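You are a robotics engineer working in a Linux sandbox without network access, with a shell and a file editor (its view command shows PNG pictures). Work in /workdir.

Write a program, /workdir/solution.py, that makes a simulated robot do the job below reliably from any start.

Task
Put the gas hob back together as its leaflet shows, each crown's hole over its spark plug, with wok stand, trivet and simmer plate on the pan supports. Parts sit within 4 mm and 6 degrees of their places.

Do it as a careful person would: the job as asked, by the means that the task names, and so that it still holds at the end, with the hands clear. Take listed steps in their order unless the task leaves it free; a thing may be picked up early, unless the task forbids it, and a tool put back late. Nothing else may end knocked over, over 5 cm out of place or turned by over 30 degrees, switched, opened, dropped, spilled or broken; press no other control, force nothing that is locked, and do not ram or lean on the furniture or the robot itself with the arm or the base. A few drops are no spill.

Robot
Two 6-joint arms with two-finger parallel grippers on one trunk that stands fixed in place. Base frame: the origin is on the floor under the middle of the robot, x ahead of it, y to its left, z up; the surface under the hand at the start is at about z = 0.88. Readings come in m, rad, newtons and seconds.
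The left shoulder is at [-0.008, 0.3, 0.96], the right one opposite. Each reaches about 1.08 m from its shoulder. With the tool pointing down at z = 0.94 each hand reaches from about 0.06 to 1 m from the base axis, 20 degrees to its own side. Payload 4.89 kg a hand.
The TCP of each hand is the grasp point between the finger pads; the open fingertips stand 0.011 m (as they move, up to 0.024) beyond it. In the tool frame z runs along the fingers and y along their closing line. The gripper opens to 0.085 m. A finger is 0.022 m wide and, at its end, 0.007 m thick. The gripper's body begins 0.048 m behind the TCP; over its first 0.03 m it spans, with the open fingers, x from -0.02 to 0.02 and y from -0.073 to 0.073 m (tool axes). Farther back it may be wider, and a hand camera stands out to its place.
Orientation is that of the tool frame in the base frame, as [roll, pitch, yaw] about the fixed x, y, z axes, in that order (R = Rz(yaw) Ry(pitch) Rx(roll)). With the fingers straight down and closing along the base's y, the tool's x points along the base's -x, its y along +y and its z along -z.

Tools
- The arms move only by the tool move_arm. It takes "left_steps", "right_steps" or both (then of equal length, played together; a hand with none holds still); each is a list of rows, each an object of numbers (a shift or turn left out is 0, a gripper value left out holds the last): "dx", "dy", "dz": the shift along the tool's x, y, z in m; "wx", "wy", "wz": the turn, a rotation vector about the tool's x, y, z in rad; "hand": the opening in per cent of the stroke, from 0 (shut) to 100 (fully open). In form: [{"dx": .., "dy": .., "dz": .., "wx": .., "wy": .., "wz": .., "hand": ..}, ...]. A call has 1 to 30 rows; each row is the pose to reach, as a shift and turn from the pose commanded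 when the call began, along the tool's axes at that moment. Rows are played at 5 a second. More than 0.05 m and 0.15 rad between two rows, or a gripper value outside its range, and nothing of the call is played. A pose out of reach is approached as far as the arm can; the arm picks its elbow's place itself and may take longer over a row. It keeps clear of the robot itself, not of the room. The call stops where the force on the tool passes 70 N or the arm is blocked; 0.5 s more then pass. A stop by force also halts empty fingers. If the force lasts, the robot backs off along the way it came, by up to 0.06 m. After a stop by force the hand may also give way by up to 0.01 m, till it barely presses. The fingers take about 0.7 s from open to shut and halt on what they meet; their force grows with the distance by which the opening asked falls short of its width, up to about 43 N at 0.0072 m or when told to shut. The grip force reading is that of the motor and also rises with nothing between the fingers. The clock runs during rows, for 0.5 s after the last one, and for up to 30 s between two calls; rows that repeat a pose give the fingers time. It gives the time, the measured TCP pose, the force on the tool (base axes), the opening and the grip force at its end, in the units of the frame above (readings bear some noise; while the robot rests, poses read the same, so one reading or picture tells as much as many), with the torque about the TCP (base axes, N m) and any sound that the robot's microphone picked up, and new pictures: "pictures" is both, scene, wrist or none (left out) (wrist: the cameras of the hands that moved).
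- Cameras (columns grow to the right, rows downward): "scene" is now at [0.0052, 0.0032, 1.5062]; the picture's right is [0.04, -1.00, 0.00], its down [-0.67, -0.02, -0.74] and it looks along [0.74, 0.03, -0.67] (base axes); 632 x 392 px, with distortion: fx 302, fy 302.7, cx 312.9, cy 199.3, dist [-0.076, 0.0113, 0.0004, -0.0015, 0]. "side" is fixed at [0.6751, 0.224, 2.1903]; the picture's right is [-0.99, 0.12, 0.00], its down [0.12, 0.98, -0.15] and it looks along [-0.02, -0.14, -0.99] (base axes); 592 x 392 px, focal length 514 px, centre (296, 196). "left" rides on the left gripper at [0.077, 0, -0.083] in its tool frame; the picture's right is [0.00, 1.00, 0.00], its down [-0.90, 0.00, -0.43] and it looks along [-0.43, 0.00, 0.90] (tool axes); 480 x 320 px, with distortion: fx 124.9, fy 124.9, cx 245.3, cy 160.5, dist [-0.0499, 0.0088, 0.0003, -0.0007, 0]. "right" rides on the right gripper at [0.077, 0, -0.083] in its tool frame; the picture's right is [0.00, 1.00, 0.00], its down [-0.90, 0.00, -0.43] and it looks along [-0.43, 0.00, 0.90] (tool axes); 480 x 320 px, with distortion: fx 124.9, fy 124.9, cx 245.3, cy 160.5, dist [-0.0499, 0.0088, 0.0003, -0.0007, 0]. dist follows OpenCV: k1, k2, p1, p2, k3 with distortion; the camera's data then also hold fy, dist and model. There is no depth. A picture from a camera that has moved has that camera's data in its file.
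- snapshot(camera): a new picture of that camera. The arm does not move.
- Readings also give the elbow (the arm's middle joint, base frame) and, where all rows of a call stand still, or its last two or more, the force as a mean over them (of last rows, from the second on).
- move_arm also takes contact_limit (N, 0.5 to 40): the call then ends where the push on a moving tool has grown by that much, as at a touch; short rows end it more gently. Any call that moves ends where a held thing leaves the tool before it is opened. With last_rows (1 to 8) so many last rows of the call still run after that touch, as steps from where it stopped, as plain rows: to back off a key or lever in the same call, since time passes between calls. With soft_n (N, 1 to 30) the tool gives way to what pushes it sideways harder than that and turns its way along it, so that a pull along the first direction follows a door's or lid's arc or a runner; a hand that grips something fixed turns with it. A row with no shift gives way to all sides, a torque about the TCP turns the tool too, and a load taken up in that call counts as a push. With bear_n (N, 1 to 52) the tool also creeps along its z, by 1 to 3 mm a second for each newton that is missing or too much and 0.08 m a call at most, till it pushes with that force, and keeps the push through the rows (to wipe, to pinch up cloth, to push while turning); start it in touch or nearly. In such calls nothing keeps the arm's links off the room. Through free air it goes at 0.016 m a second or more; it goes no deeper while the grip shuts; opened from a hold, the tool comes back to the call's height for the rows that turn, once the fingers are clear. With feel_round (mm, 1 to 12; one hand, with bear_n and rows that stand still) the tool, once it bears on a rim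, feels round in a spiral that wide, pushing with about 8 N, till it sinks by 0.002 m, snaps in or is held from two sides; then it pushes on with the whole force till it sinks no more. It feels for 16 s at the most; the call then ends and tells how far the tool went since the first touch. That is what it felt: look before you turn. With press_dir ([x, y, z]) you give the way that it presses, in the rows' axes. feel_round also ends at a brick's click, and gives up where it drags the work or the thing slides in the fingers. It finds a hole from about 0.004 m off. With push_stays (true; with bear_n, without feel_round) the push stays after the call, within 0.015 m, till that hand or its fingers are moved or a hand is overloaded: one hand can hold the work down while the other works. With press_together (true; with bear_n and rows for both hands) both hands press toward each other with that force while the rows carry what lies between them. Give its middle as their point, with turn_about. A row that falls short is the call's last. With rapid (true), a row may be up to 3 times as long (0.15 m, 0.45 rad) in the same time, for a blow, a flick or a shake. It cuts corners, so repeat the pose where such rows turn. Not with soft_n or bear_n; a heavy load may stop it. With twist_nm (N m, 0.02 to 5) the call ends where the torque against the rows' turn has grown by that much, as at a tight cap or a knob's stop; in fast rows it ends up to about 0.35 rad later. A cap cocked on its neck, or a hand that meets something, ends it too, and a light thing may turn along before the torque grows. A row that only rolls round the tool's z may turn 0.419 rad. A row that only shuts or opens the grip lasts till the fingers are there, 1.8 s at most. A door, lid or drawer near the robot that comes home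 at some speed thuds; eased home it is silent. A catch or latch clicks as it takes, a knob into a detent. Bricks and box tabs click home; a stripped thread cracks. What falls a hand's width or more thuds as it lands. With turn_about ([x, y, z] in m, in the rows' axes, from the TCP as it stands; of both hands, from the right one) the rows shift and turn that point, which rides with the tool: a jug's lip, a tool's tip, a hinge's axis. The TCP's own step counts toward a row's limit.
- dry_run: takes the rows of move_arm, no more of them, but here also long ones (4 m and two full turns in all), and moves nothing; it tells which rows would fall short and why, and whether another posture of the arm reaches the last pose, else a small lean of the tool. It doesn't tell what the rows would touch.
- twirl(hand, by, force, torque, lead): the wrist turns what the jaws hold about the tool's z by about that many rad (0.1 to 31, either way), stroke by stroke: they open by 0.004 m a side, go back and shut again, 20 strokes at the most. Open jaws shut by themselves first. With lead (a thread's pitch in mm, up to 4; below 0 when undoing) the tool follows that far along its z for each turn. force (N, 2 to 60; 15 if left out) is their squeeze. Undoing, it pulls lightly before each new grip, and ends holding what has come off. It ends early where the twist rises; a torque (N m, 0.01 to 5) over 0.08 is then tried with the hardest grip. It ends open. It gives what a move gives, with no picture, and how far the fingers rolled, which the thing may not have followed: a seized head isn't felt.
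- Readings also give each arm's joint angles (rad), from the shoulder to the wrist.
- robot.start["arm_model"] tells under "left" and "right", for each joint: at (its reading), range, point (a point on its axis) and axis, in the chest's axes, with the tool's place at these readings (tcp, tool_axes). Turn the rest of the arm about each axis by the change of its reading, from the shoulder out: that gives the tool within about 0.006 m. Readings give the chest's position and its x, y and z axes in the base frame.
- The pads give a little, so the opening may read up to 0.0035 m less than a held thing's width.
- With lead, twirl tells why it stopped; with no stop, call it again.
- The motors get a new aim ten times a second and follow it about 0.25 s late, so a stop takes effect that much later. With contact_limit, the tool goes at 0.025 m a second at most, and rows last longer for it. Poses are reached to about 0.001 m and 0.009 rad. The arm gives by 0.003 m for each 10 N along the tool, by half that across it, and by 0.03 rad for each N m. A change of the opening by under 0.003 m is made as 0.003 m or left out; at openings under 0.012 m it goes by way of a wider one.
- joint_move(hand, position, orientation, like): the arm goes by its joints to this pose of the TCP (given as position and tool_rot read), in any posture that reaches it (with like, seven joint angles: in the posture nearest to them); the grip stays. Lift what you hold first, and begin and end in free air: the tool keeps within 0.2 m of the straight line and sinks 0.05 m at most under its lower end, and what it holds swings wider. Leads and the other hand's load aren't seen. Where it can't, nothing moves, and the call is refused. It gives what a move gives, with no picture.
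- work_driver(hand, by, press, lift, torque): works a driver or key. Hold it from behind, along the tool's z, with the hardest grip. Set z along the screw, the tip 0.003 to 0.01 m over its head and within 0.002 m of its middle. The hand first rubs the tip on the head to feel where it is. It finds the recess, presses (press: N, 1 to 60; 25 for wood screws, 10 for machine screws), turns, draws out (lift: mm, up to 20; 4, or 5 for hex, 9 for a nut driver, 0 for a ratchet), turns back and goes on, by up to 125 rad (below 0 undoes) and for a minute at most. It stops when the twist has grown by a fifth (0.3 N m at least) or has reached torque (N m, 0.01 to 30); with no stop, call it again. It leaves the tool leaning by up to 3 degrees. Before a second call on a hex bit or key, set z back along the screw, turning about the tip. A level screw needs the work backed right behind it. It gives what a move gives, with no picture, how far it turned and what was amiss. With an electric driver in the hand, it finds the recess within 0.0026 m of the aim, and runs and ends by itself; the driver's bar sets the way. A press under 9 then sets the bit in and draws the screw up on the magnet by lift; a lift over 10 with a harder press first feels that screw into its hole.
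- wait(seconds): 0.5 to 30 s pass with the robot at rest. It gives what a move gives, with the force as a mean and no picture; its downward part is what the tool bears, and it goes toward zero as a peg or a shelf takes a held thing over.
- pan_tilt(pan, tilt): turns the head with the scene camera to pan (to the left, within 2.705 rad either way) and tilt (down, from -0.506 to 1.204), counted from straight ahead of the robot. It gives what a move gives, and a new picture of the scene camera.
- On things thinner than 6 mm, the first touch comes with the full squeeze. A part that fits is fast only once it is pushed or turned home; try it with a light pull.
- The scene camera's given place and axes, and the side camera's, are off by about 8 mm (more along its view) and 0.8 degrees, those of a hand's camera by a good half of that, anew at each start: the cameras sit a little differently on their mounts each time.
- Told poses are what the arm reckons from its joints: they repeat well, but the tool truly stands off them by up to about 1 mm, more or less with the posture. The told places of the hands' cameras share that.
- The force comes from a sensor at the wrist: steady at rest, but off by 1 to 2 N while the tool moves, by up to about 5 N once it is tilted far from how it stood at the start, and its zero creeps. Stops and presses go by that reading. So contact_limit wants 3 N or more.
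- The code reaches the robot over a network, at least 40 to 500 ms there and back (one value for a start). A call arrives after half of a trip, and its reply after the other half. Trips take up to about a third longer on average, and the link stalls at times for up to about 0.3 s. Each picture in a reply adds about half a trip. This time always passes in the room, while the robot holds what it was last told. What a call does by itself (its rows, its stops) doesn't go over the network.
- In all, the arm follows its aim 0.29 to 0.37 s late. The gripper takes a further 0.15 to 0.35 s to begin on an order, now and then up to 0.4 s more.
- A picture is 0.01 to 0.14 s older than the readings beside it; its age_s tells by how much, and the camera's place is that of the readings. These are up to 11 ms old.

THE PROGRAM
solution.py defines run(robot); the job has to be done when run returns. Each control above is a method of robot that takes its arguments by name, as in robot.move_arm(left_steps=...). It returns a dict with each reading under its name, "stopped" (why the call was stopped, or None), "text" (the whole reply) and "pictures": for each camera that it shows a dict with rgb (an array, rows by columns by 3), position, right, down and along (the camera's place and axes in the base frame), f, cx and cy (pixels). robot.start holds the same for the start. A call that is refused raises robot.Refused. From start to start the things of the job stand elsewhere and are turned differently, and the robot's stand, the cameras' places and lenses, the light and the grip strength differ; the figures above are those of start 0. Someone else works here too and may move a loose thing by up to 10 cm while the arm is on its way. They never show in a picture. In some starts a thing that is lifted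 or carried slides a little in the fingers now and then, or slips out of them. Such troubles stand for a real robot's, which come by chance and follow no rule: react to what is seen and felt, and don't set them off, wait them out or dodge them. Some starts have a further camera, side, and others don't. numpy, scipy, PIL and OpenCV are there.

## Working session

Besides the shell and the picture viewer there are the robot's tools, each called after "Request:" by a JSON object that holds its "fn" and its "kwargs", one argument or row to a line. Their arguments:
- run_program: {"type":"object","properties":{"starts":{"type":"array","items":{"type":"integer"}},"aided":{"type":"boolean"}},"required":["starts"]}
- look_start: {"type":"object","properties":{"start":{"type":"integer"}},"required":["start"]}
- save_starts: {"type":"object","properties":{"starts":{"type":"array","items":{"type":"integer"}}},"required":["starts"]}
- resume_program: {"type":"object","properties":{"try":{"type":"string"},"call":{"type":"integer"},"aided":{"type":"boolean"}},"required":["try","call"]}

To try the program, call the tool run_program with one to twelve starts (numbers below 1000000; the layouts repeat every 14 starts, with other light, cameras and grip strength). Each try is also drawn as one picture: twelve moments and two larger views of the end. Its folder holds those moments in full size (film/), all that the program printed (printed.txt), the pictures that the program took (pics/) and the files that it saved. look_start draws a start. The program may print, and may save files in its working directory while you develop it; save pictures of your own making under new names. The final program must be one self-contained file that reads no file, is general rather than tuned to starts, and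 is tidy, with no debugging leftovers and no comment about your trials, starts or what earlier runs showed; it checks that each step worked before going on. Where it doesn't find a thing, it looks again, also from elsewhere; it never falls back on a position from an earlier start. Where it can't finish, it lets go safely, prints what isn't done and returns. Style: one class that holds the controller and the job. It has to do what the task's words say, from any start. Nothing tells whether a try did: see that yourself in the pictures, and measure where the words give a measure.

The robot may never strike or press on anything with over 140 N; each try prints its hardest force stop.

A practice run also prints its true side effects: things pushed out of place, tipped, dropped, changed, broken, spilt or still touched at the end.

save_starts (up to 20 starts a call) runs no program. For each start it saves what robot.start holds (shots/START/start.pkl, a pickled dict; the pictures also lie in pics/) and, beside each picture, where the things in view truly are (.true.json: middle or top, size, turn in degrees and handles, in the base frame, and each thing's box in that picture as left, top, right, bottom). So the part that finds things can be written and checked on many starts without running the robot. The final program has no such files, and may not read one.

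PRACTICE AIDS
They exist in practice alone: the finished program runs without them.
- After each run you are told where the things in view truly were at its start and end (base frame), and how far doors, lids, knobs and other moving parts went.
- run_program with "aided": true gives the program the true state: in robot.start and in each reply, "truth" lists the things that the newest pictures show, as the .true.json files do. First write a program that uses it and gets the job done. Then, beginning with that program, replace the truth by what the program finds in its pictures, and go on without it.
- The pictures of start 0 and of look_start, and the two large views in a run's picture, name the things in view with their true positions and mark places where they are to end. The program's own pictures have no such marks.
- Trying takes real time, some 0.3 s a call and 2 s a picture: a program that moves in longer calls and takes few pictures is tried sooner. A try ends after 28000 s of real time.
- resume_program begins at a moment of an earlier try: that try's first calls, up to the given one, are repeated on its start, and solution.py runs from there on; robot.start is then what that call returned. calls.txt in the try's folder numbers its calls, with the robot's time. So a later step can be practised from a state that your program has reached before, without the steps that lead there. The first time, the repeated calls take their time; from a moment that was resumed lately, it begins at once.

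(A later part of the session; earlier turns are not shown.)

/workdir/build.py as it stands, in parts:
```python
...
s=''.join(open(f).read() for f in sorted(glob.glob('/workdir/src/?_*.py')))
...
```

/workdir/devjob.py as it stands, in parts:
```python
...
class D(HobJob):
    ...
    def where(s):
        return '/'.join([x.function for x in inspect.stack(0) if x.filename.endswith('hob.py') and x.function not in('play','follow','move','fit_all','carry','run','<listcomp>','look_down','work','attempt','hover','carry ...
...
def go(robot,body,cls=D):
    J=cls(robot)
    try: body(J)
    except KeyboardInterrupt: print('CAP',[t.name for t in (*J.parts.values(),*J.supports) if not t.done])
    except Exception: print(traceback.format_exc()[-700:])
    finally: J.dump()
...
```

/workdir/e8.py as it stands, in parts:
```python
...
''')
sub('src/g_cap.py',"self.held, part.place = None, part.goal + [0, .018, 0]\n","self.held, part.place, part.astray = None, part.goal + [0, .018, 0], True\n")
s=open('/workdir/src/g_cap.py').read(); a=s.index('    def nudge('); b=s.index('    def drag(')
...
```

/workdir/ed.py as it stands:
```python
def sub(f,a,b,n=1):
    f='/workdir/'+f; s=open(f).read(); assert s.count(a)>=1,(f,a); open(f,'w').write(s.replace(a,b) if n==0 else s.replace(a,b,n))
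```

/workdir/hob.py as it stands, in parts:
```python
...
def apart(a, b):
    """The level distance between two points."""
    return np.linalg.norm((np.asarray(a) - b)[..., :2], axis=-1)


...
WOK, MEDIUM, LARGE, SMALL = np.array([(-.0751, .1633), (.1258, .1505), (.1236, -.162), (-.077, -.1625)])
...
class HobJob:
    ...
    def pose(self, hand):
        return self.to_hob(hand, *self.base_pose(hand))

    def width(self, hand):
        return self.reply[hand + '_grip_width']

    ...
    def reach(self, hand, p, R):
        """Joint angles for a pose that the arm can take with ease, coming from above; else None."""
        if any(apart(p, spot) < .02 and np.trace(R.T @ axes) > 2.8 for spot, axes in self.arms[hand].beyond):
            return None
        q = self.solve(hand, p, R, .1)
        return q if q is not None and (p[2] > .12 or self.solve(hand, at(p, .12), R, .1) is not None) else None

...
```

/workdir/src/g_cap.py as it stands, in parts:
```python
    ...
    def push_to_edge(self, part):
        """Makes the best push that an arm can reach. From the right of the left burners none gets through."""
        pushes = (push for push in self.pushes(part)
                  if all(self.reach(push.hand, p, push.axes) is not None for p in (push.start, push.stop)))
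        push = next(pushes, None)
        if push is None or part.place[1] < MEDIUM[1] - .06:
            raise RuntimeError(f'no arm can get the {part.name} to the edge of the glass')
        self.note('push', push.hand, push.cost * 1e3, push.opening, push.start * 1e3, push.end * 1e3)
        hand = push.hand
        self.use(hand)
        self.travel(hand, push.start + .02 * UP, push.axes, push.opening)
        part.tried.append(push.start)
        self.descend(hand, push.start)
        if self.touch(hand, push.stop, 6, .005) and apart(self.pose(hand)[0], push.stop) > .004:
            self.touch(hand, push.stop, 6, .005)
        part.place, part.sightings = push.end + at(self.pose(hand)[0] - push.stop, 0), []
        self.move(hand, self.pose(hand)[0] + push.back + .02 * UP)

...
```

```bash
cd /workdir && python - <<'E'
from ed import sub
sub('src/g_cap.py','''        """Makes the best push that an arm can reach. From the right of the left burners none gets through."""
        pushes = (push for push in self.pushes(part)
                  if all(self.reach(push.hand, p, push.axes) is not None for p in (push.start, push.stop)))
        push = next(pushes, None)
        if push is None or part.place[1] < MEDIUM[1] - .06:
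''','''        """Makes the best push that an arm can reach. From the middle of the hob, none gets past the burners."""
        for push in self.pushes(part):
            free = push.cost < .15 and part.place[1] > MEDIUM[1] - .06
            if free and all(self.reach(push.hand, p, push.axes) is not None for p in (push.start, push.stop)):
                break
        else:
''')
E
python build.py; cat > capjob.py <<'E'
"harness: whole job, the large cap is let go once on purpose to practise its recovery"
from dropjob import *
class C(X):
    cap=1900
    def __init__(s,robot):
        super().__init__(robot); s.cheat=False; s.spots=[[.49,.46,.43,.40,.37][s.num%5]+s.rng.uniform(-.015,.015)]
    def upend(s,hand,part):
        if s.spots and not s.drop: s.drop=s.spots.pop()
        return super().upend(hand,part)
    def nudge(s,hand,part): s.drop=None; return super().nudge(hand,part)
    def play(s,hand,poses,width=None,pressing=False,**o):
        if s.drop and s.held and 'lay' in s.where():
            P=s.held; d=[apart(p+R@[0,0,.052],P.goal) for p,R in poses]
            if min(d)<s.drop:
                k=int(np.argmax(np.array(d)<s.drop)); s.drop=None; s.robot.cut=(k,.007)
                o.pop('pictures',0); D.play(s,hand,poses[:k+3],width,pressing,**o); D.play(s,hand,[s.pose(hand)]*4,0)
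                if s.width(hand)<.002: raise RuntimeError('TEST drop')
                s.spots=[]; raise RuntimeError('TEST still held')
        return D.play(s,hand,poses,width,pressing,**o)
def run(robot): go(robot,lambda J:J.run(),C)
E
python -c "import capjob"; cat solution.py
```

```text
import sys; sys.path.insert(0,'/workdir')
from capjob import run
```

Request:
{"fn": "run_program", "kwargs": {
  "starts": [210,211,212,213,214,215,216,217,218,219],
  "aided": true
}}

```text
start 210: the program ran to its end; ended at 1238 s after 456 calls; force stops 0; side effects: none; picture: runs/054_start210/film.png
truly, at the start (base frame, m): medium burner crown middle [0.909, 0.172, 0.889], turned 86.0 degrees; medium burner cap middle [0.809, -0.062, 0.882], turned -90.0 degrees; wok burner crown middle [0.665, 0.255, 0.891], turned -98.0 degrees; wok centre cap middle [0.613, 0.06, 0.882], turned -90.0 degrees; wok burner ring middle [0.615, -0.028, 0.883], turned -90.0 degrees; large burner crown middle [0.795, 0.093, 0.889], turned -153.0 degrees; large burner cap middle [0.738, -0.013, 0.882], turned -90.0 degrees; small burner crown middle [0.536, 0.148, 0.89], turned -10.0 degrees; small burner cap middle [0.839, -0.002, 0.882], turned -90.0 degrees; left pan support middle [1.031, -0.28, 1.077], turned -89.0 degrees; right pan support middle [1.031, -0.561, 1.078], turned -90.0 degrees; wok stand middle [0.4, 0.252, 0.901], turned -77.0 degrees; brass trivet middle [0.454, 0.015, 0.888], turned -93.0 degrees; simmer plate middle [0.364, 0.103, 0.89], turned 133.0 degrees; hood fan switch middle [0.614, -0.326, 1.609], slid to 0.0 (shut 0.0, open 0.028); medium burner knob middle [0.533, -0.39, 0.896], turned to 0.0 degrees (shut 0.0, open 270.0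)
truly, at the end (base frame, m): medium burner crown middle [0.856, -0.239, 0.9], turned -29.0 degrees; medium burner cap middle [0.857, -0.24, 0.91], turned -90.0 degrees; wok burner crown middle [0.655, -0.228, 0.904], turned -83.0 degrees; wok centre cap middle [0.655, -0.227, 0.915], turned -90.0 degrees; wok burner ring middle [0.655, -0.227, 0.917], turned -90.0 degrees; large burner crown middle [0.854, -0.553, 0.9], turned -19.0 degrees; large burner cap middle [0.854, -0.551, 0.91], turned -80.0 degrees; small burner crown middle [0.654, -0.552, 0.897], turned -15.0 degrees; small burner cap middle [0.654, -0.552, 0.908], turned -90.0 degrees; left pan support middle [0.756, -0.268, 0.909], turned -90.0 degrees; right pan support middle [0.756, -0.552, 0.907], turned -90.0 degrees; wok stand middle [0.657, -0.221, 0.947], turned -90.0 degrees; brass trivet middle [0.654, -0.552, 0.933], turned -90.0 degrees; simmer plate middle [0.846, -0.543, 0.934], turned -89.0 degrees; large burner knob middle [0.533, -0.57, 0.896], turned to 0.0 degrees (shut 0.0, open 270.0); small burner knob middle [0.533, -0.51, 0.896], turned to 0.0 degrees (shut 0.0, open 270.0)
truly, parts that move: hood fan switch slides from 0 (shut) to 28 (open) mm: 0 at the start, 0 to 0 on the way, 0 at the end; medium burner knob turns from 0 (shut) to 270 (open) degrees: 0 at the start, 0 to 0 on the way, 0 at the end; large burner knob turns from 0 (shut) to 270 (open) degrees: 0 at the start, 0 to 0 on the way, 0 at the end; small burner knob turns from 0 (shut) to 270 (open) degrees: 0 at the start, 0 to 0 on the way, 0 at the end; wok burner knob turns from 0 (shut) to 270 (open) degrees: 0 at the start, 0 to 0 on the way, 0 at the end; top pan unit pan drawer slides from 0 (shut) to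 475 (open) mm: 0 at the start, 0 to 0 on the way, 0 at the end; gas cock turns from 90 (shut) to 0 (open) degrees: 90 at the start, 90 to 90 on the way, 90 at the end; kettle lid turns from 0 (shut) to 82 (open) degrees: -0 at the start, -0 to -0 on the way, -0 at the end
The hob is back together.

start 211: the program ran to its end; ended at 1274 s after 415 calls; force stops 1, the hardest at 72 N; side effects: none; picture: runs/054_start211/film.png
truly, at the start (base frame, m): medium burner crown middle [0.914, 0.178, 0.889], turned 154.0 degrees; medium burner cap middle [0.809, -0.012, 0.882], turned -90.0 degrees; wok burner crown middle [0.673, 0.297, 0.891], turned -90.0 degrees; wok centre cap middle [0.518, 0.272, 0.882], turned 19.0 degrees; wok burner ring middle [0.589, 0.048, 0.883], turned 83.0 degrees; large burner crown middle [0.795, 0.143, 0.889], turned -153.0 degrees; large burner cap middle [0.738, 0.037, 0.882], turned -90.0 degrees; small burner crown middle [0.559, 0.171, 0.89], turned -27.0 degrees; small burner cap middle [0.839, 0.048, 0.882], turned -90.0 degrees; left pan support middle [1.031, -0.23, 1.077], turned -89.0 degrees; right pan support middle [1.031, -0.511, 1.078], turned -90.0 degrees; wok stand middle [0.352, 0.308, 0.901], turned -84.0 degrees; brass trivet middle [0.44, 0.048, 0.888], turned -90.0 degrees; simmer plate middle [0.359, 0.129, 0.89], turned 142.0 degrees; soap bar middle [0.66, 0.193, 0.893], turned -36.0 degrees; medium burner knob middle [0.533, -0.34, 0.896], turned to 0.0 degrees (shut 0.0, open 270.0)
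truly, at the end (base frame, m): medium burner crown middle [0.856, -0.189, 0.9], turned -28.0 degrees; medium burner cap middle [0.856, -0.19, 0.91], turned -89.0 degrees; wok burner crown middle [0.654, -0.178, 0.904], turned -89.0 degrees; wok centre cap middle [0.654, -0.177, 0.916], turned 19.0 degrees; wok burner ring middle [0.654, -0.178, 0.916], turned 81.0 degrees; large burner crown middle [0.85, -0.501, 0.906], turned -14.0 degrees; large burner cap middle [0.763, -0.5, 0.897], turned -99.0 degrees; small burner crown middle [0.655, -0.503, 0.897], turned -16.0 degrees; small burner cap middle [0.655, -0.503, 0.908], turned -90.0 degrees; left pan support middle [1.031, -0.23, 1.077], turned -89.0 degrees; right pan support middle [1.031, -0.511, 1.078], turned -90.0 degrees; wok stand middle [0.352, 0.308, 0.901], turned -84.0 degrees; brass trivet middle [0.44, 0.048, 0.888], turned -90.0 degrees; simmer plate middle [0.359, 0.129, 0.89], turned 142.0 degrees; large burner knob middle [0.533, -0.52, 0.896], turned to 0.0 degrees (shut 0.0, open 270.0); small burner knob middle [0.533, -0.46, 0.896], turned to 0.0 degrees (shut 0.0, open 270.0)
truly, parts that move: medium burner knob turns from 0 (shut) to 270 (open) degrees: 0 at the start, 0 to 0 on the way, 0 at the end; large burner knob turns from 0 (shut) to 270 (open) degrees: 0 at the start, 0 to 0 on the way, 0 at the end; small burner knob turns from 0 (shut) to 270 (open) degrees: 0 at the start, 0 to 0 on the way, 0 at the end; wok burner knob turns from 0 (shut) to 270 (open) degrees: 0 at the start, 0 to 0 on the way, 0 at the end; top pan unit pan drawer slides from 0 (shut) to 475 (open) mm: 0 at the start, 0 to 0 on the way, 0 at the end; gas cock turns from 90 (shut) to 0 (open) degrees: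 90 at the start, 90 to 90 on the way, 90 at the end; kettle switch turns from 0 (shut) to 14 (open) degrees: 0 at the start, 0 to 0 on the way, 0 at the end; kettle lid turns from 0 (shut) to 82 (open) degrees: -0 at the start, -0 to -0 on the way, -0 at the end
Giving up: no arm can get the large cap to the edge of the glass
Not in place: large cap, trivet, simmer plate, wok stand, left pan support, right pan support

start 212: the program ran to its end; ended at 1421 s after 461 calls; force stops 0; side effects: none; picture: runs/054_start212/film.png
truly, at the start (base frame, m): medium burner crown middle [0.91, 0.338, 0.889], turned -175.0 degrees; medium burner cap middle [0.827, 0.098, 0.882], turned -94.0 degrees; wok burner crown middle [0.65, 0.443, 0.891], turned -89.0 degrees; wok centre cap middle [0.54, 0.42, 0.882], turned 8.0 degrees; wok burner ring middle [0.615, 0.122, 0.883], turned -90.0 degrees; large burner crown middle [0.795, 0.243, 0.889], turned -153.0 degrees; large burner cap middle [0.738, 0.137, 0.882], turned -90.0 degrees; small burner crown middle [0.546, 0.322, 0.89], turned -12.0 degrees; small burner cap middle [0.938, 0.244, 0.882], turned -148.0 degrees; left pan support middle [1.031, -0.13, 1.077], turned -89.0 degrees; right pan support middle [1.031, -0.411, 1.078], turned -90.0 degrees; wok stand middle [0.346, 0.406, 0.901], turned -80.0 degrees; brass trivet middle [0.47, 0.172, 0.888], turned -106.0 degrees; simmer plate middle [0.347, 0.233, 0.89], turned 135.0 degrees; medium burner knob middle [0.533, -0.24, 0.896], turned to 0.0 degrees (shut 0.0, open 270.0); wok burner knob middle [0.533, -0.3, 0.896], turned to 0.0 degrees (shut 0.0, open 270.0)
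truly, at the end (base frame, m): medium burner crown middle [0.855, -0.089, 0.903], turned -8.0 degrees; medium burner cap middle [0.851, -0.088, 0.912], turned -78.0 degrees; wok burner crown middle [0.656, -0.076, 0.904], turned -88.0 degrees; wok centre cap middle [0.656, -0.076, 0.915], turned 9.0 degrees; wok burner ring middle [0.656, -0.076, 0.916], turned -89.0 degrees; large burner crown middle [0.855, -0.403, 0.9], turned -21.0 degrees; large burner cap middle [0.793, 0.003, 0.888], turned 105.0 degrees; small burner crown middle [0.654, -0.403, 0.897], turned -15.0 degrees; small burner cap middle [0.654, -0.402, 0.908], turned -147.0 degrees; left pan support middle [1.031, -0.13, 1.077], turned -89.0 degrees; right pan support middle [1.031, -0.411, 1.078], turned -90.0 degrees; wok stand middle [0.346, 0.406, 0.901], turned -80.0 degrees; brass trivet middle [0.47, 0.172, 0.888], turned -106.0 degrees; simmer plate middle [0.347, 0.233, 0.89], turned 135.0 degrees; dark wooden spoon middle [0.952, 0.113, 0.99], turned -163.0 degrees; old wooden spoon middle [0.967, 0.112, 1.007], turned -155.0 degrees
truly, parts that move: medium burner knob turns from 0 (shut) to 270 (open) degrees: 0 at the start, 0 to 0 on the way, 0 at the end; wok burner knob turns from 0 (shut) to 270 (open) degrees: 0 at the start, 0 to 0 on the way, 0 at the end; large burner knob turns from 0 (shut) to 270 (open) degrees: 0 at the start, 0 to 0 on the way, 0 at the end; small burner knob turns from 0 (shut) to 270 (open) degrees: 0 at the start, 0 to 0 on the way, 0 at the end; top pan unit pan drawer slides from 0 (shut) to 475 (open) mm: 0 at the start, 0 to 0 on the way, 0 at the end
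Giving up: something is in the way of the fingers
Not in place: large cap, trivet, simmer plate, wok stand, left pan support, right pan support

start 213: the program ran to its end; ended at 1169 s after 422 calls; force stops 0; side effects: none; picture: runs/054_start213/film.png
truly, at the start (base frame, m): medium burner crown middle [0.918, 0.2, 0.889], turned -25.0 degrees; medium burner cap middle [0.809, 0.038, 0.882], turned -90.0 degrees; wok burner crown middle [0.577, 0.379, 0.891], turned -72.0 degrees; wok centre cap middle [0.574, 0.165, 0.882], turned -90.0 degrees; wok burner ring middle [0.577, 0.077, 0.883], turned -90.0 degrees; large burner crown middle [0.795, 0.193, 0.889], turned -153.0 degrees; large burner cap middle [0.722, 0.067, 0.882], turned -90.0 degrees; small burner crown middle [0.552, 0.238, 0.89], turned 2.0 degrees; small burner cap middle [0.839, 0.098, 0.882], turned -90.0 degrees; left pan support middle [1.031, -0.18, 1.077], turned -89.0 degrees; right pan support middle [1.031, -0.461, 1.078], turned -90.0 degrees; wok stand middle [0.361, 0.353, 0.901], turned -81.0 degrees; brass trivet middle [0.436, 0.096, 0.888], turned -91.0 degrees; simmer plate middle [0.351, 0.171, 0.89], turned 131.0 degrees; medium burner knob middle [0.533, -0.29, 0.896], turned to 0.0 degrees (shut 0.0, open 270.0); hood fan switch middle [0.614, -0.226, 1.609], slid to 0.0 (shut 0.0, open 0.028)
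truly, at the end (base frame, m): medium burner crown middle [0.856, -0.14, 0.9], turned -28.0 degrees; medium burner cap middle [0.856, -0.14, 0.91], turned -90.0 degrees; wok burner crown middle [0.655, -0.126, 0.904], turned -87.0 degrees; wok centre cap middle [0.655, -0.126, 0.915], turned -89.0 degrees; wok burner ring middle [0.656, -0.126, 0.917], turned -89.0 degrees; large burner crown middle [0.854, -0.451, 0.9], turned -21.0 degrees; large burner cap middle [0.853, -0.452, 0.91], turned -97.0 degrees; small burner crown middle [0.655, -0.452, 0.897], turned -12.0 degrees; small burner cap middle [0.655, -0.452, 0.908], turned -93.0 degrees; left pan support middle [0.755, -0.169, 0.909], turned -91.0 degrees; right pan support middle [0.755, -0.452, 0.907], turned -90.0 degrees; wok stand middle [0.657, -0.121, 0.947], turned -91.0 degrees; brass trivet middle [0.654, -0.453, 0.933], turned -91.0 degrees; simmer plate middle [0.845, -0.443, 0.934], turned -89.0 degrees; large burner knob middle [0.533, -0.47, 0.896], turned to 0.0 degrees (shut 0.0, open 270.0); small burner knob middle [0.533, -0.41, 0.896], turned to 0.0 degrees (shut 0.0, open 270.0)
truly, parts that move: medium burner knob turns from 0 (shut) to 270 (open) degrees: 0 at the start, 0 to 0 on the way, 0 at the end; hood fan switch slides from 0 (shut) to 28 (open) mm: 0 at the start, 0 to 0 on the way, 0 at the end; large burner knob turns from 0 (shut) to 270 (open) degrees: 0 at the start, 0 to 0 on the way, 0 at the end; small burner knob turns from 0 (shut) to 270 (open) degrees: 0 at the start, 0 to 0 on the way, 0 at the end; wok burner knob turns from 0 (shut) to 270 (open) degrees: 0 at the start, 0 to 0 on the way, 0 at the end; top pan unit pan drawer slides from 0 (shut) to 475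 (open) mm: 0 at the start, 0 to 0 on the way, 0 at the end; gas cock turns from 90 (shut) to 0 (open) degrees: 90 at the start, 90 to 90 on the way, 90 at the end; kettle lid turns from 0 (shut) to 82 (open) degrees: -0 at the start, -0 to -0 on the way, -0 at the end
The hob is back together.

start 214: the program ran to its end; ended at 1362 s after 448 calls; force stops 0; side effects: none; picture: runs/054_start214/film.png
truly, at the start (base frame, m): medium burner crown middle [0.887, 0.215, 0.889], turned 175.0 degrees; medium burner cap middle [0.809, 0.038, 0.882], turned -90.0 degrees; wok burner crown middle [0.673, 0.347, 0.891], turned -90.0 degrees; wok centre cap middle [0.557, 0.308, 0.882], turned 149.0 degrees; wok burner ring middle [0.605, 0.082, 0.883], turned -93.0 degrees; large burner crown middle [0.795, 0.193, 0.889], turned -153.0 degrees; large burner cap middle [0.738, 0.087, 0.882], turned -90.0 degrees; small burner crown middle [0.544, 0.223, 0.89], turned 8.0 degrees; small burner cap middle [0.839, 0.098, 0.882], turned -90.0 degrees; left pan support middle [1.031, -0.18, 1.077], turned -89.0 degrees; right pan support middle [1.031, -0.461, 1.078], turned -90.0 degrees; wok stand middle [0.407, 0.341, 0.901], turned -84.0 degrees; brass trivet middle [0.453, 0.117, 0.888], turned -77.0 degrees; simmer plate middle [0.359, 0.192, 0.89], turned 132.0 degrees; hood fan switch middle [0.614, -0.226, 1.609], slid to 0.0 (shut 0.0, open 0.028)
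truly, at the end (base frame, m): medium burner crown middle [0.856, -0.139, 0.9], turned -27.0 degrees; medium burner cap middle [0.853, -0.138, 0.91], turned -85.0 degrees; wok burner crown middle [0.656, -0.127, 0.904], turned -89.0 degrees; wok centre cap middle [0.656, -0.127, 0.915], turned 150.0 degrees; wok burner ring middle [0.655, -0.127, 0.916], turned -94.0 degrees; large burner crown middle [0.828, -0.497, 0.899], turned -13.0 degrees; large burner cap middle [0.857, -0.486, 0.911], turned 59.0 degrees; small burner crown middle [0.655, -0.453, 0.897], turned -16.0 degrees; small burner cap middle [0.655, -0.453, 0.908], turned -90.0 degrees; left pan support middle [1.031, -0.18, 1.077], turned -89.0 degrees; right pan support middle [1.031, -0.461, 1.078], turned -90.0 degrees; wok stand middle [0.407, 0.341, 0.901], turned -84.0 degrees; brass trivet middle [0.453, 0.117, 0.888], turned -77.0 degrees; simmer plate middle [0.359, 0.192, 0.89], turned 132.0 degrees; large burner knob middle [0.533, -0.47, 0.896], turned to 0.0 degrees (shut 0.0, open 270.0); small burner knob middle [0.533, -0.41, 0.896], turned to 0.0 degrees (shut 0.0, open 270.0)
truly, parts that move: hood fan switch slides from 0 (shut) to 28 (open) mm: 0 at the start, 0 to 0 on the way, 0 at the end; large burner knob turns from 0 (shut) to 270 (open) degrees: 0 at the start, 0 to 0 on the way, 0 at the end; small burner knob turns from 0 (shut) to 270 (open) degrees: 0 at the start, 0 to 0 on the way, 0 at the end; medium burner knob turns from 0 (shut) to 270 (open) degrees: 0 at the start, 0 to 0 on the way, 0 at the end; wok burner knob turns from 0 (shut) to 270 (open) degrees: 0 at the start, 0 to 0 on the way, 0 at the end; top pan unit pan drawer slides from 0 (shut) to 475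 (open) mm: 0 at the start, 0 to 0 on the way, 0 at the end; gas cock turns from 90 (shut) to 0 (open) degrees: 90 at the start, 90 to 90 on the way, 90 at the end
Giving up: no arm can get the large cap to the edge of the glass
Not in place: large cap, trivet, simmer plate, wok stand, left pan support, right pan support

start 215: the program ran to its end; ended at 1262 s after 469 calls; force stops 0; side effects: none; picture: runs/054_start215/film.png
truly, at the start (base frame, m): medium burner crown middle [0.918, 0.26, 0.889], turned 97.0 degrees; medium burner cap middle [0.809, 0.088, 0.882], turned -90.0 degrees; wok burner crown middle [0.651, 0.408, 0.891], turned -82.0 degrees; wok centre cap middle [0.613, 0.21, 0.882], turned -90.0 degrees; wok burner ring middle [0.615, 0.122, 0.883], turned -90.0 degrees; large burner crown middle [0.795, 0.243, 0.889], turned -153.0 degrees; large burner cap middle [0.738, 0.137, 0.882], turned -90.0 degrees; small burner crown middle [0.545, 0.292, 0.89], turned -4.0 degrees; small burner cap middle [0.839, 0.148, 0.882], turned -90.0 degrees; left pan support middle [1.031, -0.13, 1.077], turned -89.0 degrees; right pan support middle [1.031, -0.411, 1.078], turned -90.0 degrees; wok stand middle [0.477, 0.415, 0.901], turned -88.0 degrees; brass trivet middle [0.46, 0.176, 0.888], turned -78.0 degrees; simmer plate middle [0.367, 0.281, 0.89], turned 146.0 degrees; medium burner knob middle [0.533, -0.24, 0.896], turned to 0.0 degrees (shut 0.0, open 270.0)
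truly, at the end (base frame, m): medium burner crown middle [0.856, -0.089, 0.9], turned -28.0 degrees; medium burner cap middle [0.856, -0.089, 0.91], turned -90.0 degrees; wok burner crown middle [0.656, -0.077, 0.904], turned -86.0 degrees; wok centre cap middle [0.656, -0.077, 0.916], turned -89.0 degrees; wok burner ring middle [0.655, -0.078, 0.916], turned -90.0 degrees; large burner crown middle [0.854, -0.403, 0.9], turned -19.0 degrees; large burner cap middle [0.853, -0.401, 0.912], turned 84.0 degrees; small burner crown middle [0.653, -0.402, 0.897], turned -15.0 degrees; small burner cap middle [0.654, -0.402, 0.908], turned -90.0 degrees; left pan support middle [0.756, -0.118, 0.909], turned -91.0 degrees; right pan support middle [0.755, -0.402, 0.907], turned -90.0 degrees; wok stand middle [0.657, -0.07, 0.947], turned -91.0 degrees; brass trivet middle [0.654, -0.402, 0.933], turned -91.0 degrees; simmer plate middle [0.846, -0.393, 0.934], turned -89.0 degrees; large burner knob middle [0.533, -0.42, 0.896], turned to 0.0 degrees (shut 0.0, open 270.0); small burner knob middle [0.533, -0.36, 0.896], turned to 0.0 degrees (shut 0.0, open 270.0)
truly, parts that move: medium burner knob turns from 0 (shut) to 270 (open) degrees: 0 at the start, 0 to 0 on the way, 0 at the end; large burner knob turns from 0 (shut) to 270 (open) degrees: 0 at the start, 0 to 0 on the way, 0 at the end; small burner knob turns from 0 (shut) to 270 (open) degrees: 0 at the start, 0 to 0 on the way, 0 at the end; wok burner knob turns from 0 (shut) to 270 (open) degrees: 0 at the start, 0 to 0 on the way, 0 at the end; top pan unit pan drawer slides from 0 (shut) to 475 (open) mm: 0 at the start, 0 to 0 on the way, 0 at the end; gas cock turns from 90 (shut) to 0 (open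) degrees: 90 at the start, 90 to 90 on the way, 90 at the end; kettle lid turns from 0 (shut) to 82 (open) degrees: -0 at the start, -0 to -0 on the way, -0 at the end
The hob is back together.

start 216: the program ran to its end; ended at 1284 s after 485 calls; force stops 0; side effects: none; picture: runs/054_start216/film.png
truly, at the start (base frame, m): medium burner crown middle [0.918, 0.237, 0.889], turned -117.0 degrees; medium burner cap middle [0.809, 0.038, 0.882], turned -90.0 degrees; wok burner crown middle [0.673, 0.347, 0.891], turned -90.0 degrees; wok centre cap middle [0.613, 0.16, 0.882], turned -90.0 degrees; wok burner ring middle [0.615, 0.072, 0.883], turned -90.0 degrees; large burner crown middle [0.795, 0.193, 0.889], turned -153.0 degrees; large burner cap middle [0.738, 0.087, 0.882], turned -90.0 degrees; small burner crown middle [0.544, 0.208, 0.89], turned 4.0 degrees; small burner cap middle [0.839, 0.098, 0.882], turned -90.0 degrees; left pan support middle [1.031, -0.18, 1.077], turned -89.0 degrees; right pan support middle [1.031, -0.461, 1.078], turned -90.0 degrees; wok stand middle [0.377, 0.352, 0.901], turned -83.0 degrees; brass trivet middle [0.451, 0.118, 0.888], turned -91.0 degrees; simmer plate middle [0.376, 0.21, 0.89], turned 150.0 degrees; hood fan switch middle [0.614, -0.226, 1.609], slid to 0.0 (shut 0.0, open 0.028); medium burner knob middle [0.533, -0.29, 0.896], turned to 0.0 degrees (shut 0.0, open 270.0)
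truly, at the end (base frame, m): medium burner crown middle [0.856, -0.139, 0.9], turned -28.0 degrees; medium burner cap middle [0.856, -0.14, 0.91], turned -90.0 degrees; wok burner crown middle [0.655, -0.128, 0.904], turned -87.0 degrees; wok centre cap middle [0.655, -0.127, 0.916], turned -91.0 degrees; wok burner ring middle [0.655, -0.127, 0.916], turned -90.0 degrees; large burner crown middle [0.854, -0.453, 0.9], turned -19.0 degrees; large burner cap middle [0.854, -0.452, 0.91], turned -82.0 degrees; small burner crown middle [0.653, -0.453, 0.897], turned -16.0 degrees; small burner cap middle [0.654, -0.453, 0.908], turned -91.0 degrees; left pan support middle [0.756, -0.169, 0.909], turned -91.0 degrees; right pan support middle [0.755, -0.452, 0.907], turned -90.0 degrees; wok stand middle [0.657, -0.12, 0.947], turned -91.0 degrees; brass trivet middle [0.654, -0.452, 0.933], turned -90.0 degrees; simmer plate middle [0.846, -0.444, 0.934], turned -89.0 degrees; large burner knob middle [0.533, -0.47, 0.896], turned to 0.0 degrees (shut 0.0, open 270.0); small burner knob middle [0.533, -0.41, 0.896], turned to 0.0 degrees (shut 0.0, open 270.0)
truly, parts that move: hood fan switch slides from 0 (shut) to 28 (open) mm: 0 at the start, 0 to 0 on the way, 0 at the end; medium burner knob turns from 0 (shut) to 270 (open) degrees: 0 at the start, 0 to 0 on the way, 0 at the end; large burner knob turns from 0 (shut) to 270 (open) degrees: 0 at the start, 0 to 0 on the way, 0 at the end; small burner knob turns from 0 (shut) to 270 (open) degrees: 0 at the start, 0 to 0 on the way, 0 at the end; wok burner knob turns from 0 (shut) to 270 (open) degrees: 0 at the start, 0 to 0 on the way, 0 at the end; top pan unit pan drawer slides from 0 (shut) to 475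 (open) mm: 0 at the start, 0 to 0 on the way, 0 at the end; kettle lid turns from 0 (shut) to 82 (open) degrees: -0 at the start, -0 to -0 on the way, -0 at the end
The hob is back together.

start 217: the program ran to its end; ended at 1420 s after 450 calls; force stops 0; side effects: none; picture: runs/054_start217/film.png
truly, at the start (base frame, m): medium burner crown middle [0.91, 0.279, 0.889], turned 3.0 degrees; medium burner cap middle [0.809, 0.088, 0.882], turned -90.0 degrees; wok burner crown middle [0.656, 0.42, 0.891], turned -95.0 degrees; wok centre cap middle [0.607, 0.211, 0.882], turned -92.0 degrees; wok burner ring middle [0.606, 0.122, 0.883], turned -92.0 degrees; large burner crown middle [0.795, 0.243, 0.889], turned -153.0 degrees; large burner cap middle [0.738, 0.137, 0.882], turned -90.0 degrees; small burner crown middle [0.552, 0.284, 0.89], turned -15.0 degrees; small burner cap middle [0.839, 0.148, 0.882], turned -90.0 degrees; left pan support middle [1.031, -0.13, 1.077], turned -89.0 degrees; right pan support middle [1.031, -0.411, 1.078], turned -90.0 degrees; wok stand middle [0.424, 0.396, 0.901], turned -91.0 degrees; brass trivet middle [0.438, 0.147, 0.888], turned -95.0 degrees; simmer plate middle [0.393, 0.259, 0.89], turned 160.0 degrees; medium burner knob middle [0.533, -0.24, 0.896], turned to 0.0 degrees (shut 0.0, open 270.0); soap bar middle [0.66, 0.293, 0.893], turned -36.0 degrees
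truly, at the end (base frame, m): medium burner crown middle [0.857, -0.091, 0.9], turned -28.0 degrees; medium burner cap middle [0.856, -0.089, 0.91], turned -90.0 degrees; wok burner crown middle [0.655, -0.076, 0.904], turned -89.0 degrees; wok centre cap middle [0.655, -0.076, 0.915], turned -93.0 degrees; wok burner ring middle [0.654, -0.076, 0.916], turned -93.0 degrees; large burner crown middle [0.854, -0.403, 0.9], turned -19.0 degrees; large burner cap middle [0.854, -0.402, 0.912], turned 118.0 degrees; small burner crown middle [0.654, -0.402, 0.897], turned -16.0 degrees; small burner cap middle [0.654, -0.403, 0.908], turned -89.0 degrees; left pan support middle [0.756, -0.118, 0.909], turned -90.0 degrees; right pan support middle [0.756, -0.402, 0.907], turned -90.0 degrees; wok stand middle [0.658, -0.07, 0.947], turned -91.0 degrees; brass trivet middle [0.655, -0.402, 0.933], turned -90.0 degrees; simmer plate middle [0.846, -0.393, 0.934], turned -90.0 degrees; large burner knob middle [0.533, -0.42, 0.896], turned to 0.0 degrees (shut 0.0, open 270.0); small burner knob middle [0.533, -0.36, 0.896], turned to 0.0 degrees (shut 0.0, open 270.0)
truly, parts that move: medium burner knob turns from 0 (shut) to 270 (open) degrees: 0 at the start, 0 to 0 on the way, 0 at the end; large burner knob turns from 0 (shut) to 270 (open) degrees: 0 at the start, 0 to 0 on the way, 0 at the end; small burner knob turns from 0 (shut) to 270 (open) degrees: 0 at the start, 0 to 0 on the way, 0 at the end; wok burner knob turns from 0 (shut) to 270 (open) degrees: 0 at the start, 0 to 0 on the way, 0 at the end; top pan unit pan drawer slides from 0 (shut) to 475 (open) mm: 0 at the start, 0 to 0 on the way, 0 at the end; gas cock turns from 90 (shut) to 0 (open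) degrees: 90 at the start, 90 to 90 on the way, 90 at the end; kettle lid turns from 0 (shut) to 82 (open) degrees: -0 at the start, -0 to -0 on the way, -0 at the end; kettle switch turns from 0 (shut) to 14 (open) degrees: 0 at the start, 0 to 0 on the way, 0 at the end
The hob is back together.

start 218: the program ran to its end; ended at 1432 s after 449 calls; force stops 0; side effects: none; picture: runs/054_start218/film.png
truly, at the start (base frame, m): medium burner crown middle [0.921, 0.173, 0.889], turned 114.0 degrees; medium burner cap middle [0.809, -0.062, 0.882], turned -90.0 degrees; wok burner crown middle [0.673, 0.247, 0.891], turned -90.0 degrees; wok centre cap middle [0.541, 0.272, 0.882], turned -73.0 degrees; wok burner ring middle [0.608, -0.02, 0.883], turned -92.0 degrees; large burner crown middle [0.808, 0.095, 0.889], turned -162.0 degrees; large burner cap middle [0.738, -0.013, 0.882], turned -90.0 degrees; small burner crown middle [0.531, 0.151, 0.89], turned 0.0 degrees; small burner cap middle [0.839, -0.002, 0.882], turned -90.0 degrees; left pan support middle [1.031, -0.28, 1.077], turned -89.0 degrees; right pan support middle [1.031, -0.561, 1.078], turned -90.0 degrees; wok stand middle [0.406, 0.244, 0.901], turned -92.0 degrees; brass trivet middle [0.44, 0.002, 0.888], turned -91.0 degrees; simmer plate middle [0.369, 0.091, 0.89], turned 134.0 degrees
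truly, at the end (base frame, m): medium burner crown middle [0.857, -0.239, 0.9], turned -28.0 degrees; medium burner cap middle [0.856, -0.239, 0.91], turned -90.0 degrees; wok burner crown middle [0.656, -0.226, 0.904], turned -88.0 degrees; wok centre cap middle [0.656, -0.228, 0.916], turned -73.0 degrees; wok burner ring middle [0.656, -0.227, 0.916], turned -92.0 degrees; large burner crown middle [0.83, -0.592, 0.899], turned -3.0 degrees; large burner cap middle [0.855, -0.479, 0.891], turned -101.0 degrees; small burner crown middle [0.654, -0.552, 0.897], turned -15.0 degrees; small burner cap middle [0.654, -0.553, 0.908], turned -89.0 degrees; left pan support middle [1.031, -0.28, 1.077], turned -89.0 degrees; right pan support middle [1.031, -0.561, 1.078], turned -90.0 degrees; wok stand middle [0.406, 0.244, 0.901], turned -92.0 degrees; brass trivet middle [0.44, 0.002, 0.888], turned -91.0 degrees; simmer plate middle [0.369, 0.091, 0.89], turned 134.0 degrees; large burner knob middle [0.533, -0.57, 0.896], turned to 0.0 degrees (shut 0.0, open 270.0); small burner knob middle [0.533, -0.51, 0.896], turned to 0.0 degrees (shut 0.0, open 270.0)
truly, parts that move: large burner knob turns from 0 (shut) to 270 (open) degrees: 0 at the start, 0 to 0 on the way, 0 at the end; small burner knob turns from 0 (shut) to 270 (open) degrees: 0 at the start, 0 to 0 on the way, 0 at the end; medium burner knob turns from 0 (shut) to 270 (open) degrees: 0 at the start, 0 to 0 on the way, 0 at the end; wok burner knob turns from 0 (shut) to 270 (open) degrees: 0 at the start, 0 to 0 on the way, 0 at the end; top pan unit pan drawer slides from 0 (shut) to 475 (open) mm: 0 at the start, 0 to 0 on the way, 0 at the end; gas cock turns from 90 (shut) to 0 (open) degrees: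 90 at the start, 90 to 90 on the way, 90 at the end; kettle switch turns from 0 (shut) to 14 (open) degrees: 0 at the start, 0 to 0 on the way, 0 at the end; kettle lid turns from 0 (shut) to 82 (open) degrees: -0 at the start, -0 to -0 on the way, -0 at the end
Giving up: no arm can get the large cap to the edge of the glass
Not in place: large cap, trivet, simmer plate, wok stand, left pan support, right pan support

start 219: the program ran to its end; ended at 1417 s after 456 calls; force stops 0; side effects: none; picture: runs/054_start219/film.png
truly, at the start (base frame, m): medium burner crown middle [0.898, -0.476, 0.889], turned 47.0 degrees; medium burner cap middle [0.705, -0.51, 0.882], turned -135.0 degrees; wok burner crown middle [0.849, -0.167, 0.891], turned -136.0 degrees; wok centre cap middle [0.764, -0.09, 0.882], turned 25.0 degrees; wok burner ring middle [0.592, -0.348, 0.883], turned -135.0 degrees; large burner crown middle [0.809, -0.392, 0.889], turned 158.0 degrees; large burner cap middle [0.689, -0.425, 0.882], turned -135.0 degrees; small burner crown middle [0.658, -0.219, 0.89], turned -43.0 degrees; small burner cap middle [0.769, -0.488, 0.882], turned -135.0 degrees; left pan support middle [0.709, -0.821, 1.077], turned -134.0 degrees; right pan support middle [0.51, -1.019, 1.078], turned -135.0 degrees; wok stand middle [0.622, 0.031, 0.901], turned -136.0 degrees; brass trivet middle [0.518, -0.21, 0.888], turned -139.0 degrees; simmer plate middle [0.519, -0.093, 0.89], turned 108.0 degrees; hood fan switch middle [0.38, -0.558, 1.609], slid to 0.0 (shut 0.0, open 0.028); hood light switch middle [0.31, -0.629, 1.609], slid to 0.0 (shut 0.0, open 0.028)
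truly, at the end (base frame, m): medium burner crown middle [0.614, -0.67, 0.9], turned -73.0 degrees; medium burner cap middle [0.614, -0.668, 0.91], turned -135.0 degrees; wok burner crown middle [0.48, -0.518, 0.904], turned -132.0 degrees; wok centre cap middle [0.479, -0.518, 0.915], turned 24.0 degrees; wok burner ring middle [0.479, -0.518, 0.916], turned -135.0 degrees; large burner crown middle [0.353, -0.899, 0.902], turned -56.0 degrees; large burner cap middle [0.442, -0.839, 0.891], turned -135.0 degrees; small burner crown middle [0.249, -0.747, 0.897], turned -61.0 degrees; small burner cap middle [0.249, -0.746, 0.908], turned -135.0 degrees; left pan support middle [0.709, -0.821, 1.077], turned -134.0 degrees; right pan support middle [0.51, -1.019, 1.078], turned -135.0 degrees; wok stand middle [0.622, 0.031, 0.901], turned -136.0 degrees; brass trivet middle [0.518, -0.21, 0.888], turned -139.0 degrees; simmer plate middle [0.519, -0.093, 0.89], turned 108.0 degrees; medium burner knob middle [0.278, -0.547, 0.896], turned to 0.0 degrees (shut 0.0, open 270.0); wok burner knob middle [0.236, -0.589, 0.896], turned to 0.0 degrees (shut 0.0, open 270.0)
truly, parts that move: hood fan switch slides from 0 (shut) to 28 (open) mm: 0 at the start, 0 to 0 on the way, 0 at the end; hood light switch slides from 0 (shut) to 28 (open) mm: 0 at the start, 0 to 0 on the way, 0 at the end; medium burner knob turns from 0 (shut) to 270 (open) degrees: 0 at the start, 0 to 0 on the way, 0 at the end; wok burner knob turns from 0 (shut) to 270 (open) degrees: 0 at the start, 0 to 0 on the way, 0 at the end; top pan unit pan drawer slides from 0 (shut) to 475 (open) mm: 0 at the start, 0 to 0 on the way, 0 at the end; large burner knob turns from 0 (shut) to 270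 (open) degrees: 0 at the start, 0 to 0 on the way, 0 at the end; small burner knob turns from 0 (shut) to 270 (open) degrees: 0 at the start, 0 to 0 on the way, 0 at the end; kettle switch turns from 0 (shut) to 14 (open) degrees: 0 at the start, 0 to 0 on the way, 0 at the end
Giving up: no arm can get the large cap to the edge of the glass
Not in place: large cap, trivet, simmer plate, wok stand, left pan support, right pan support
```

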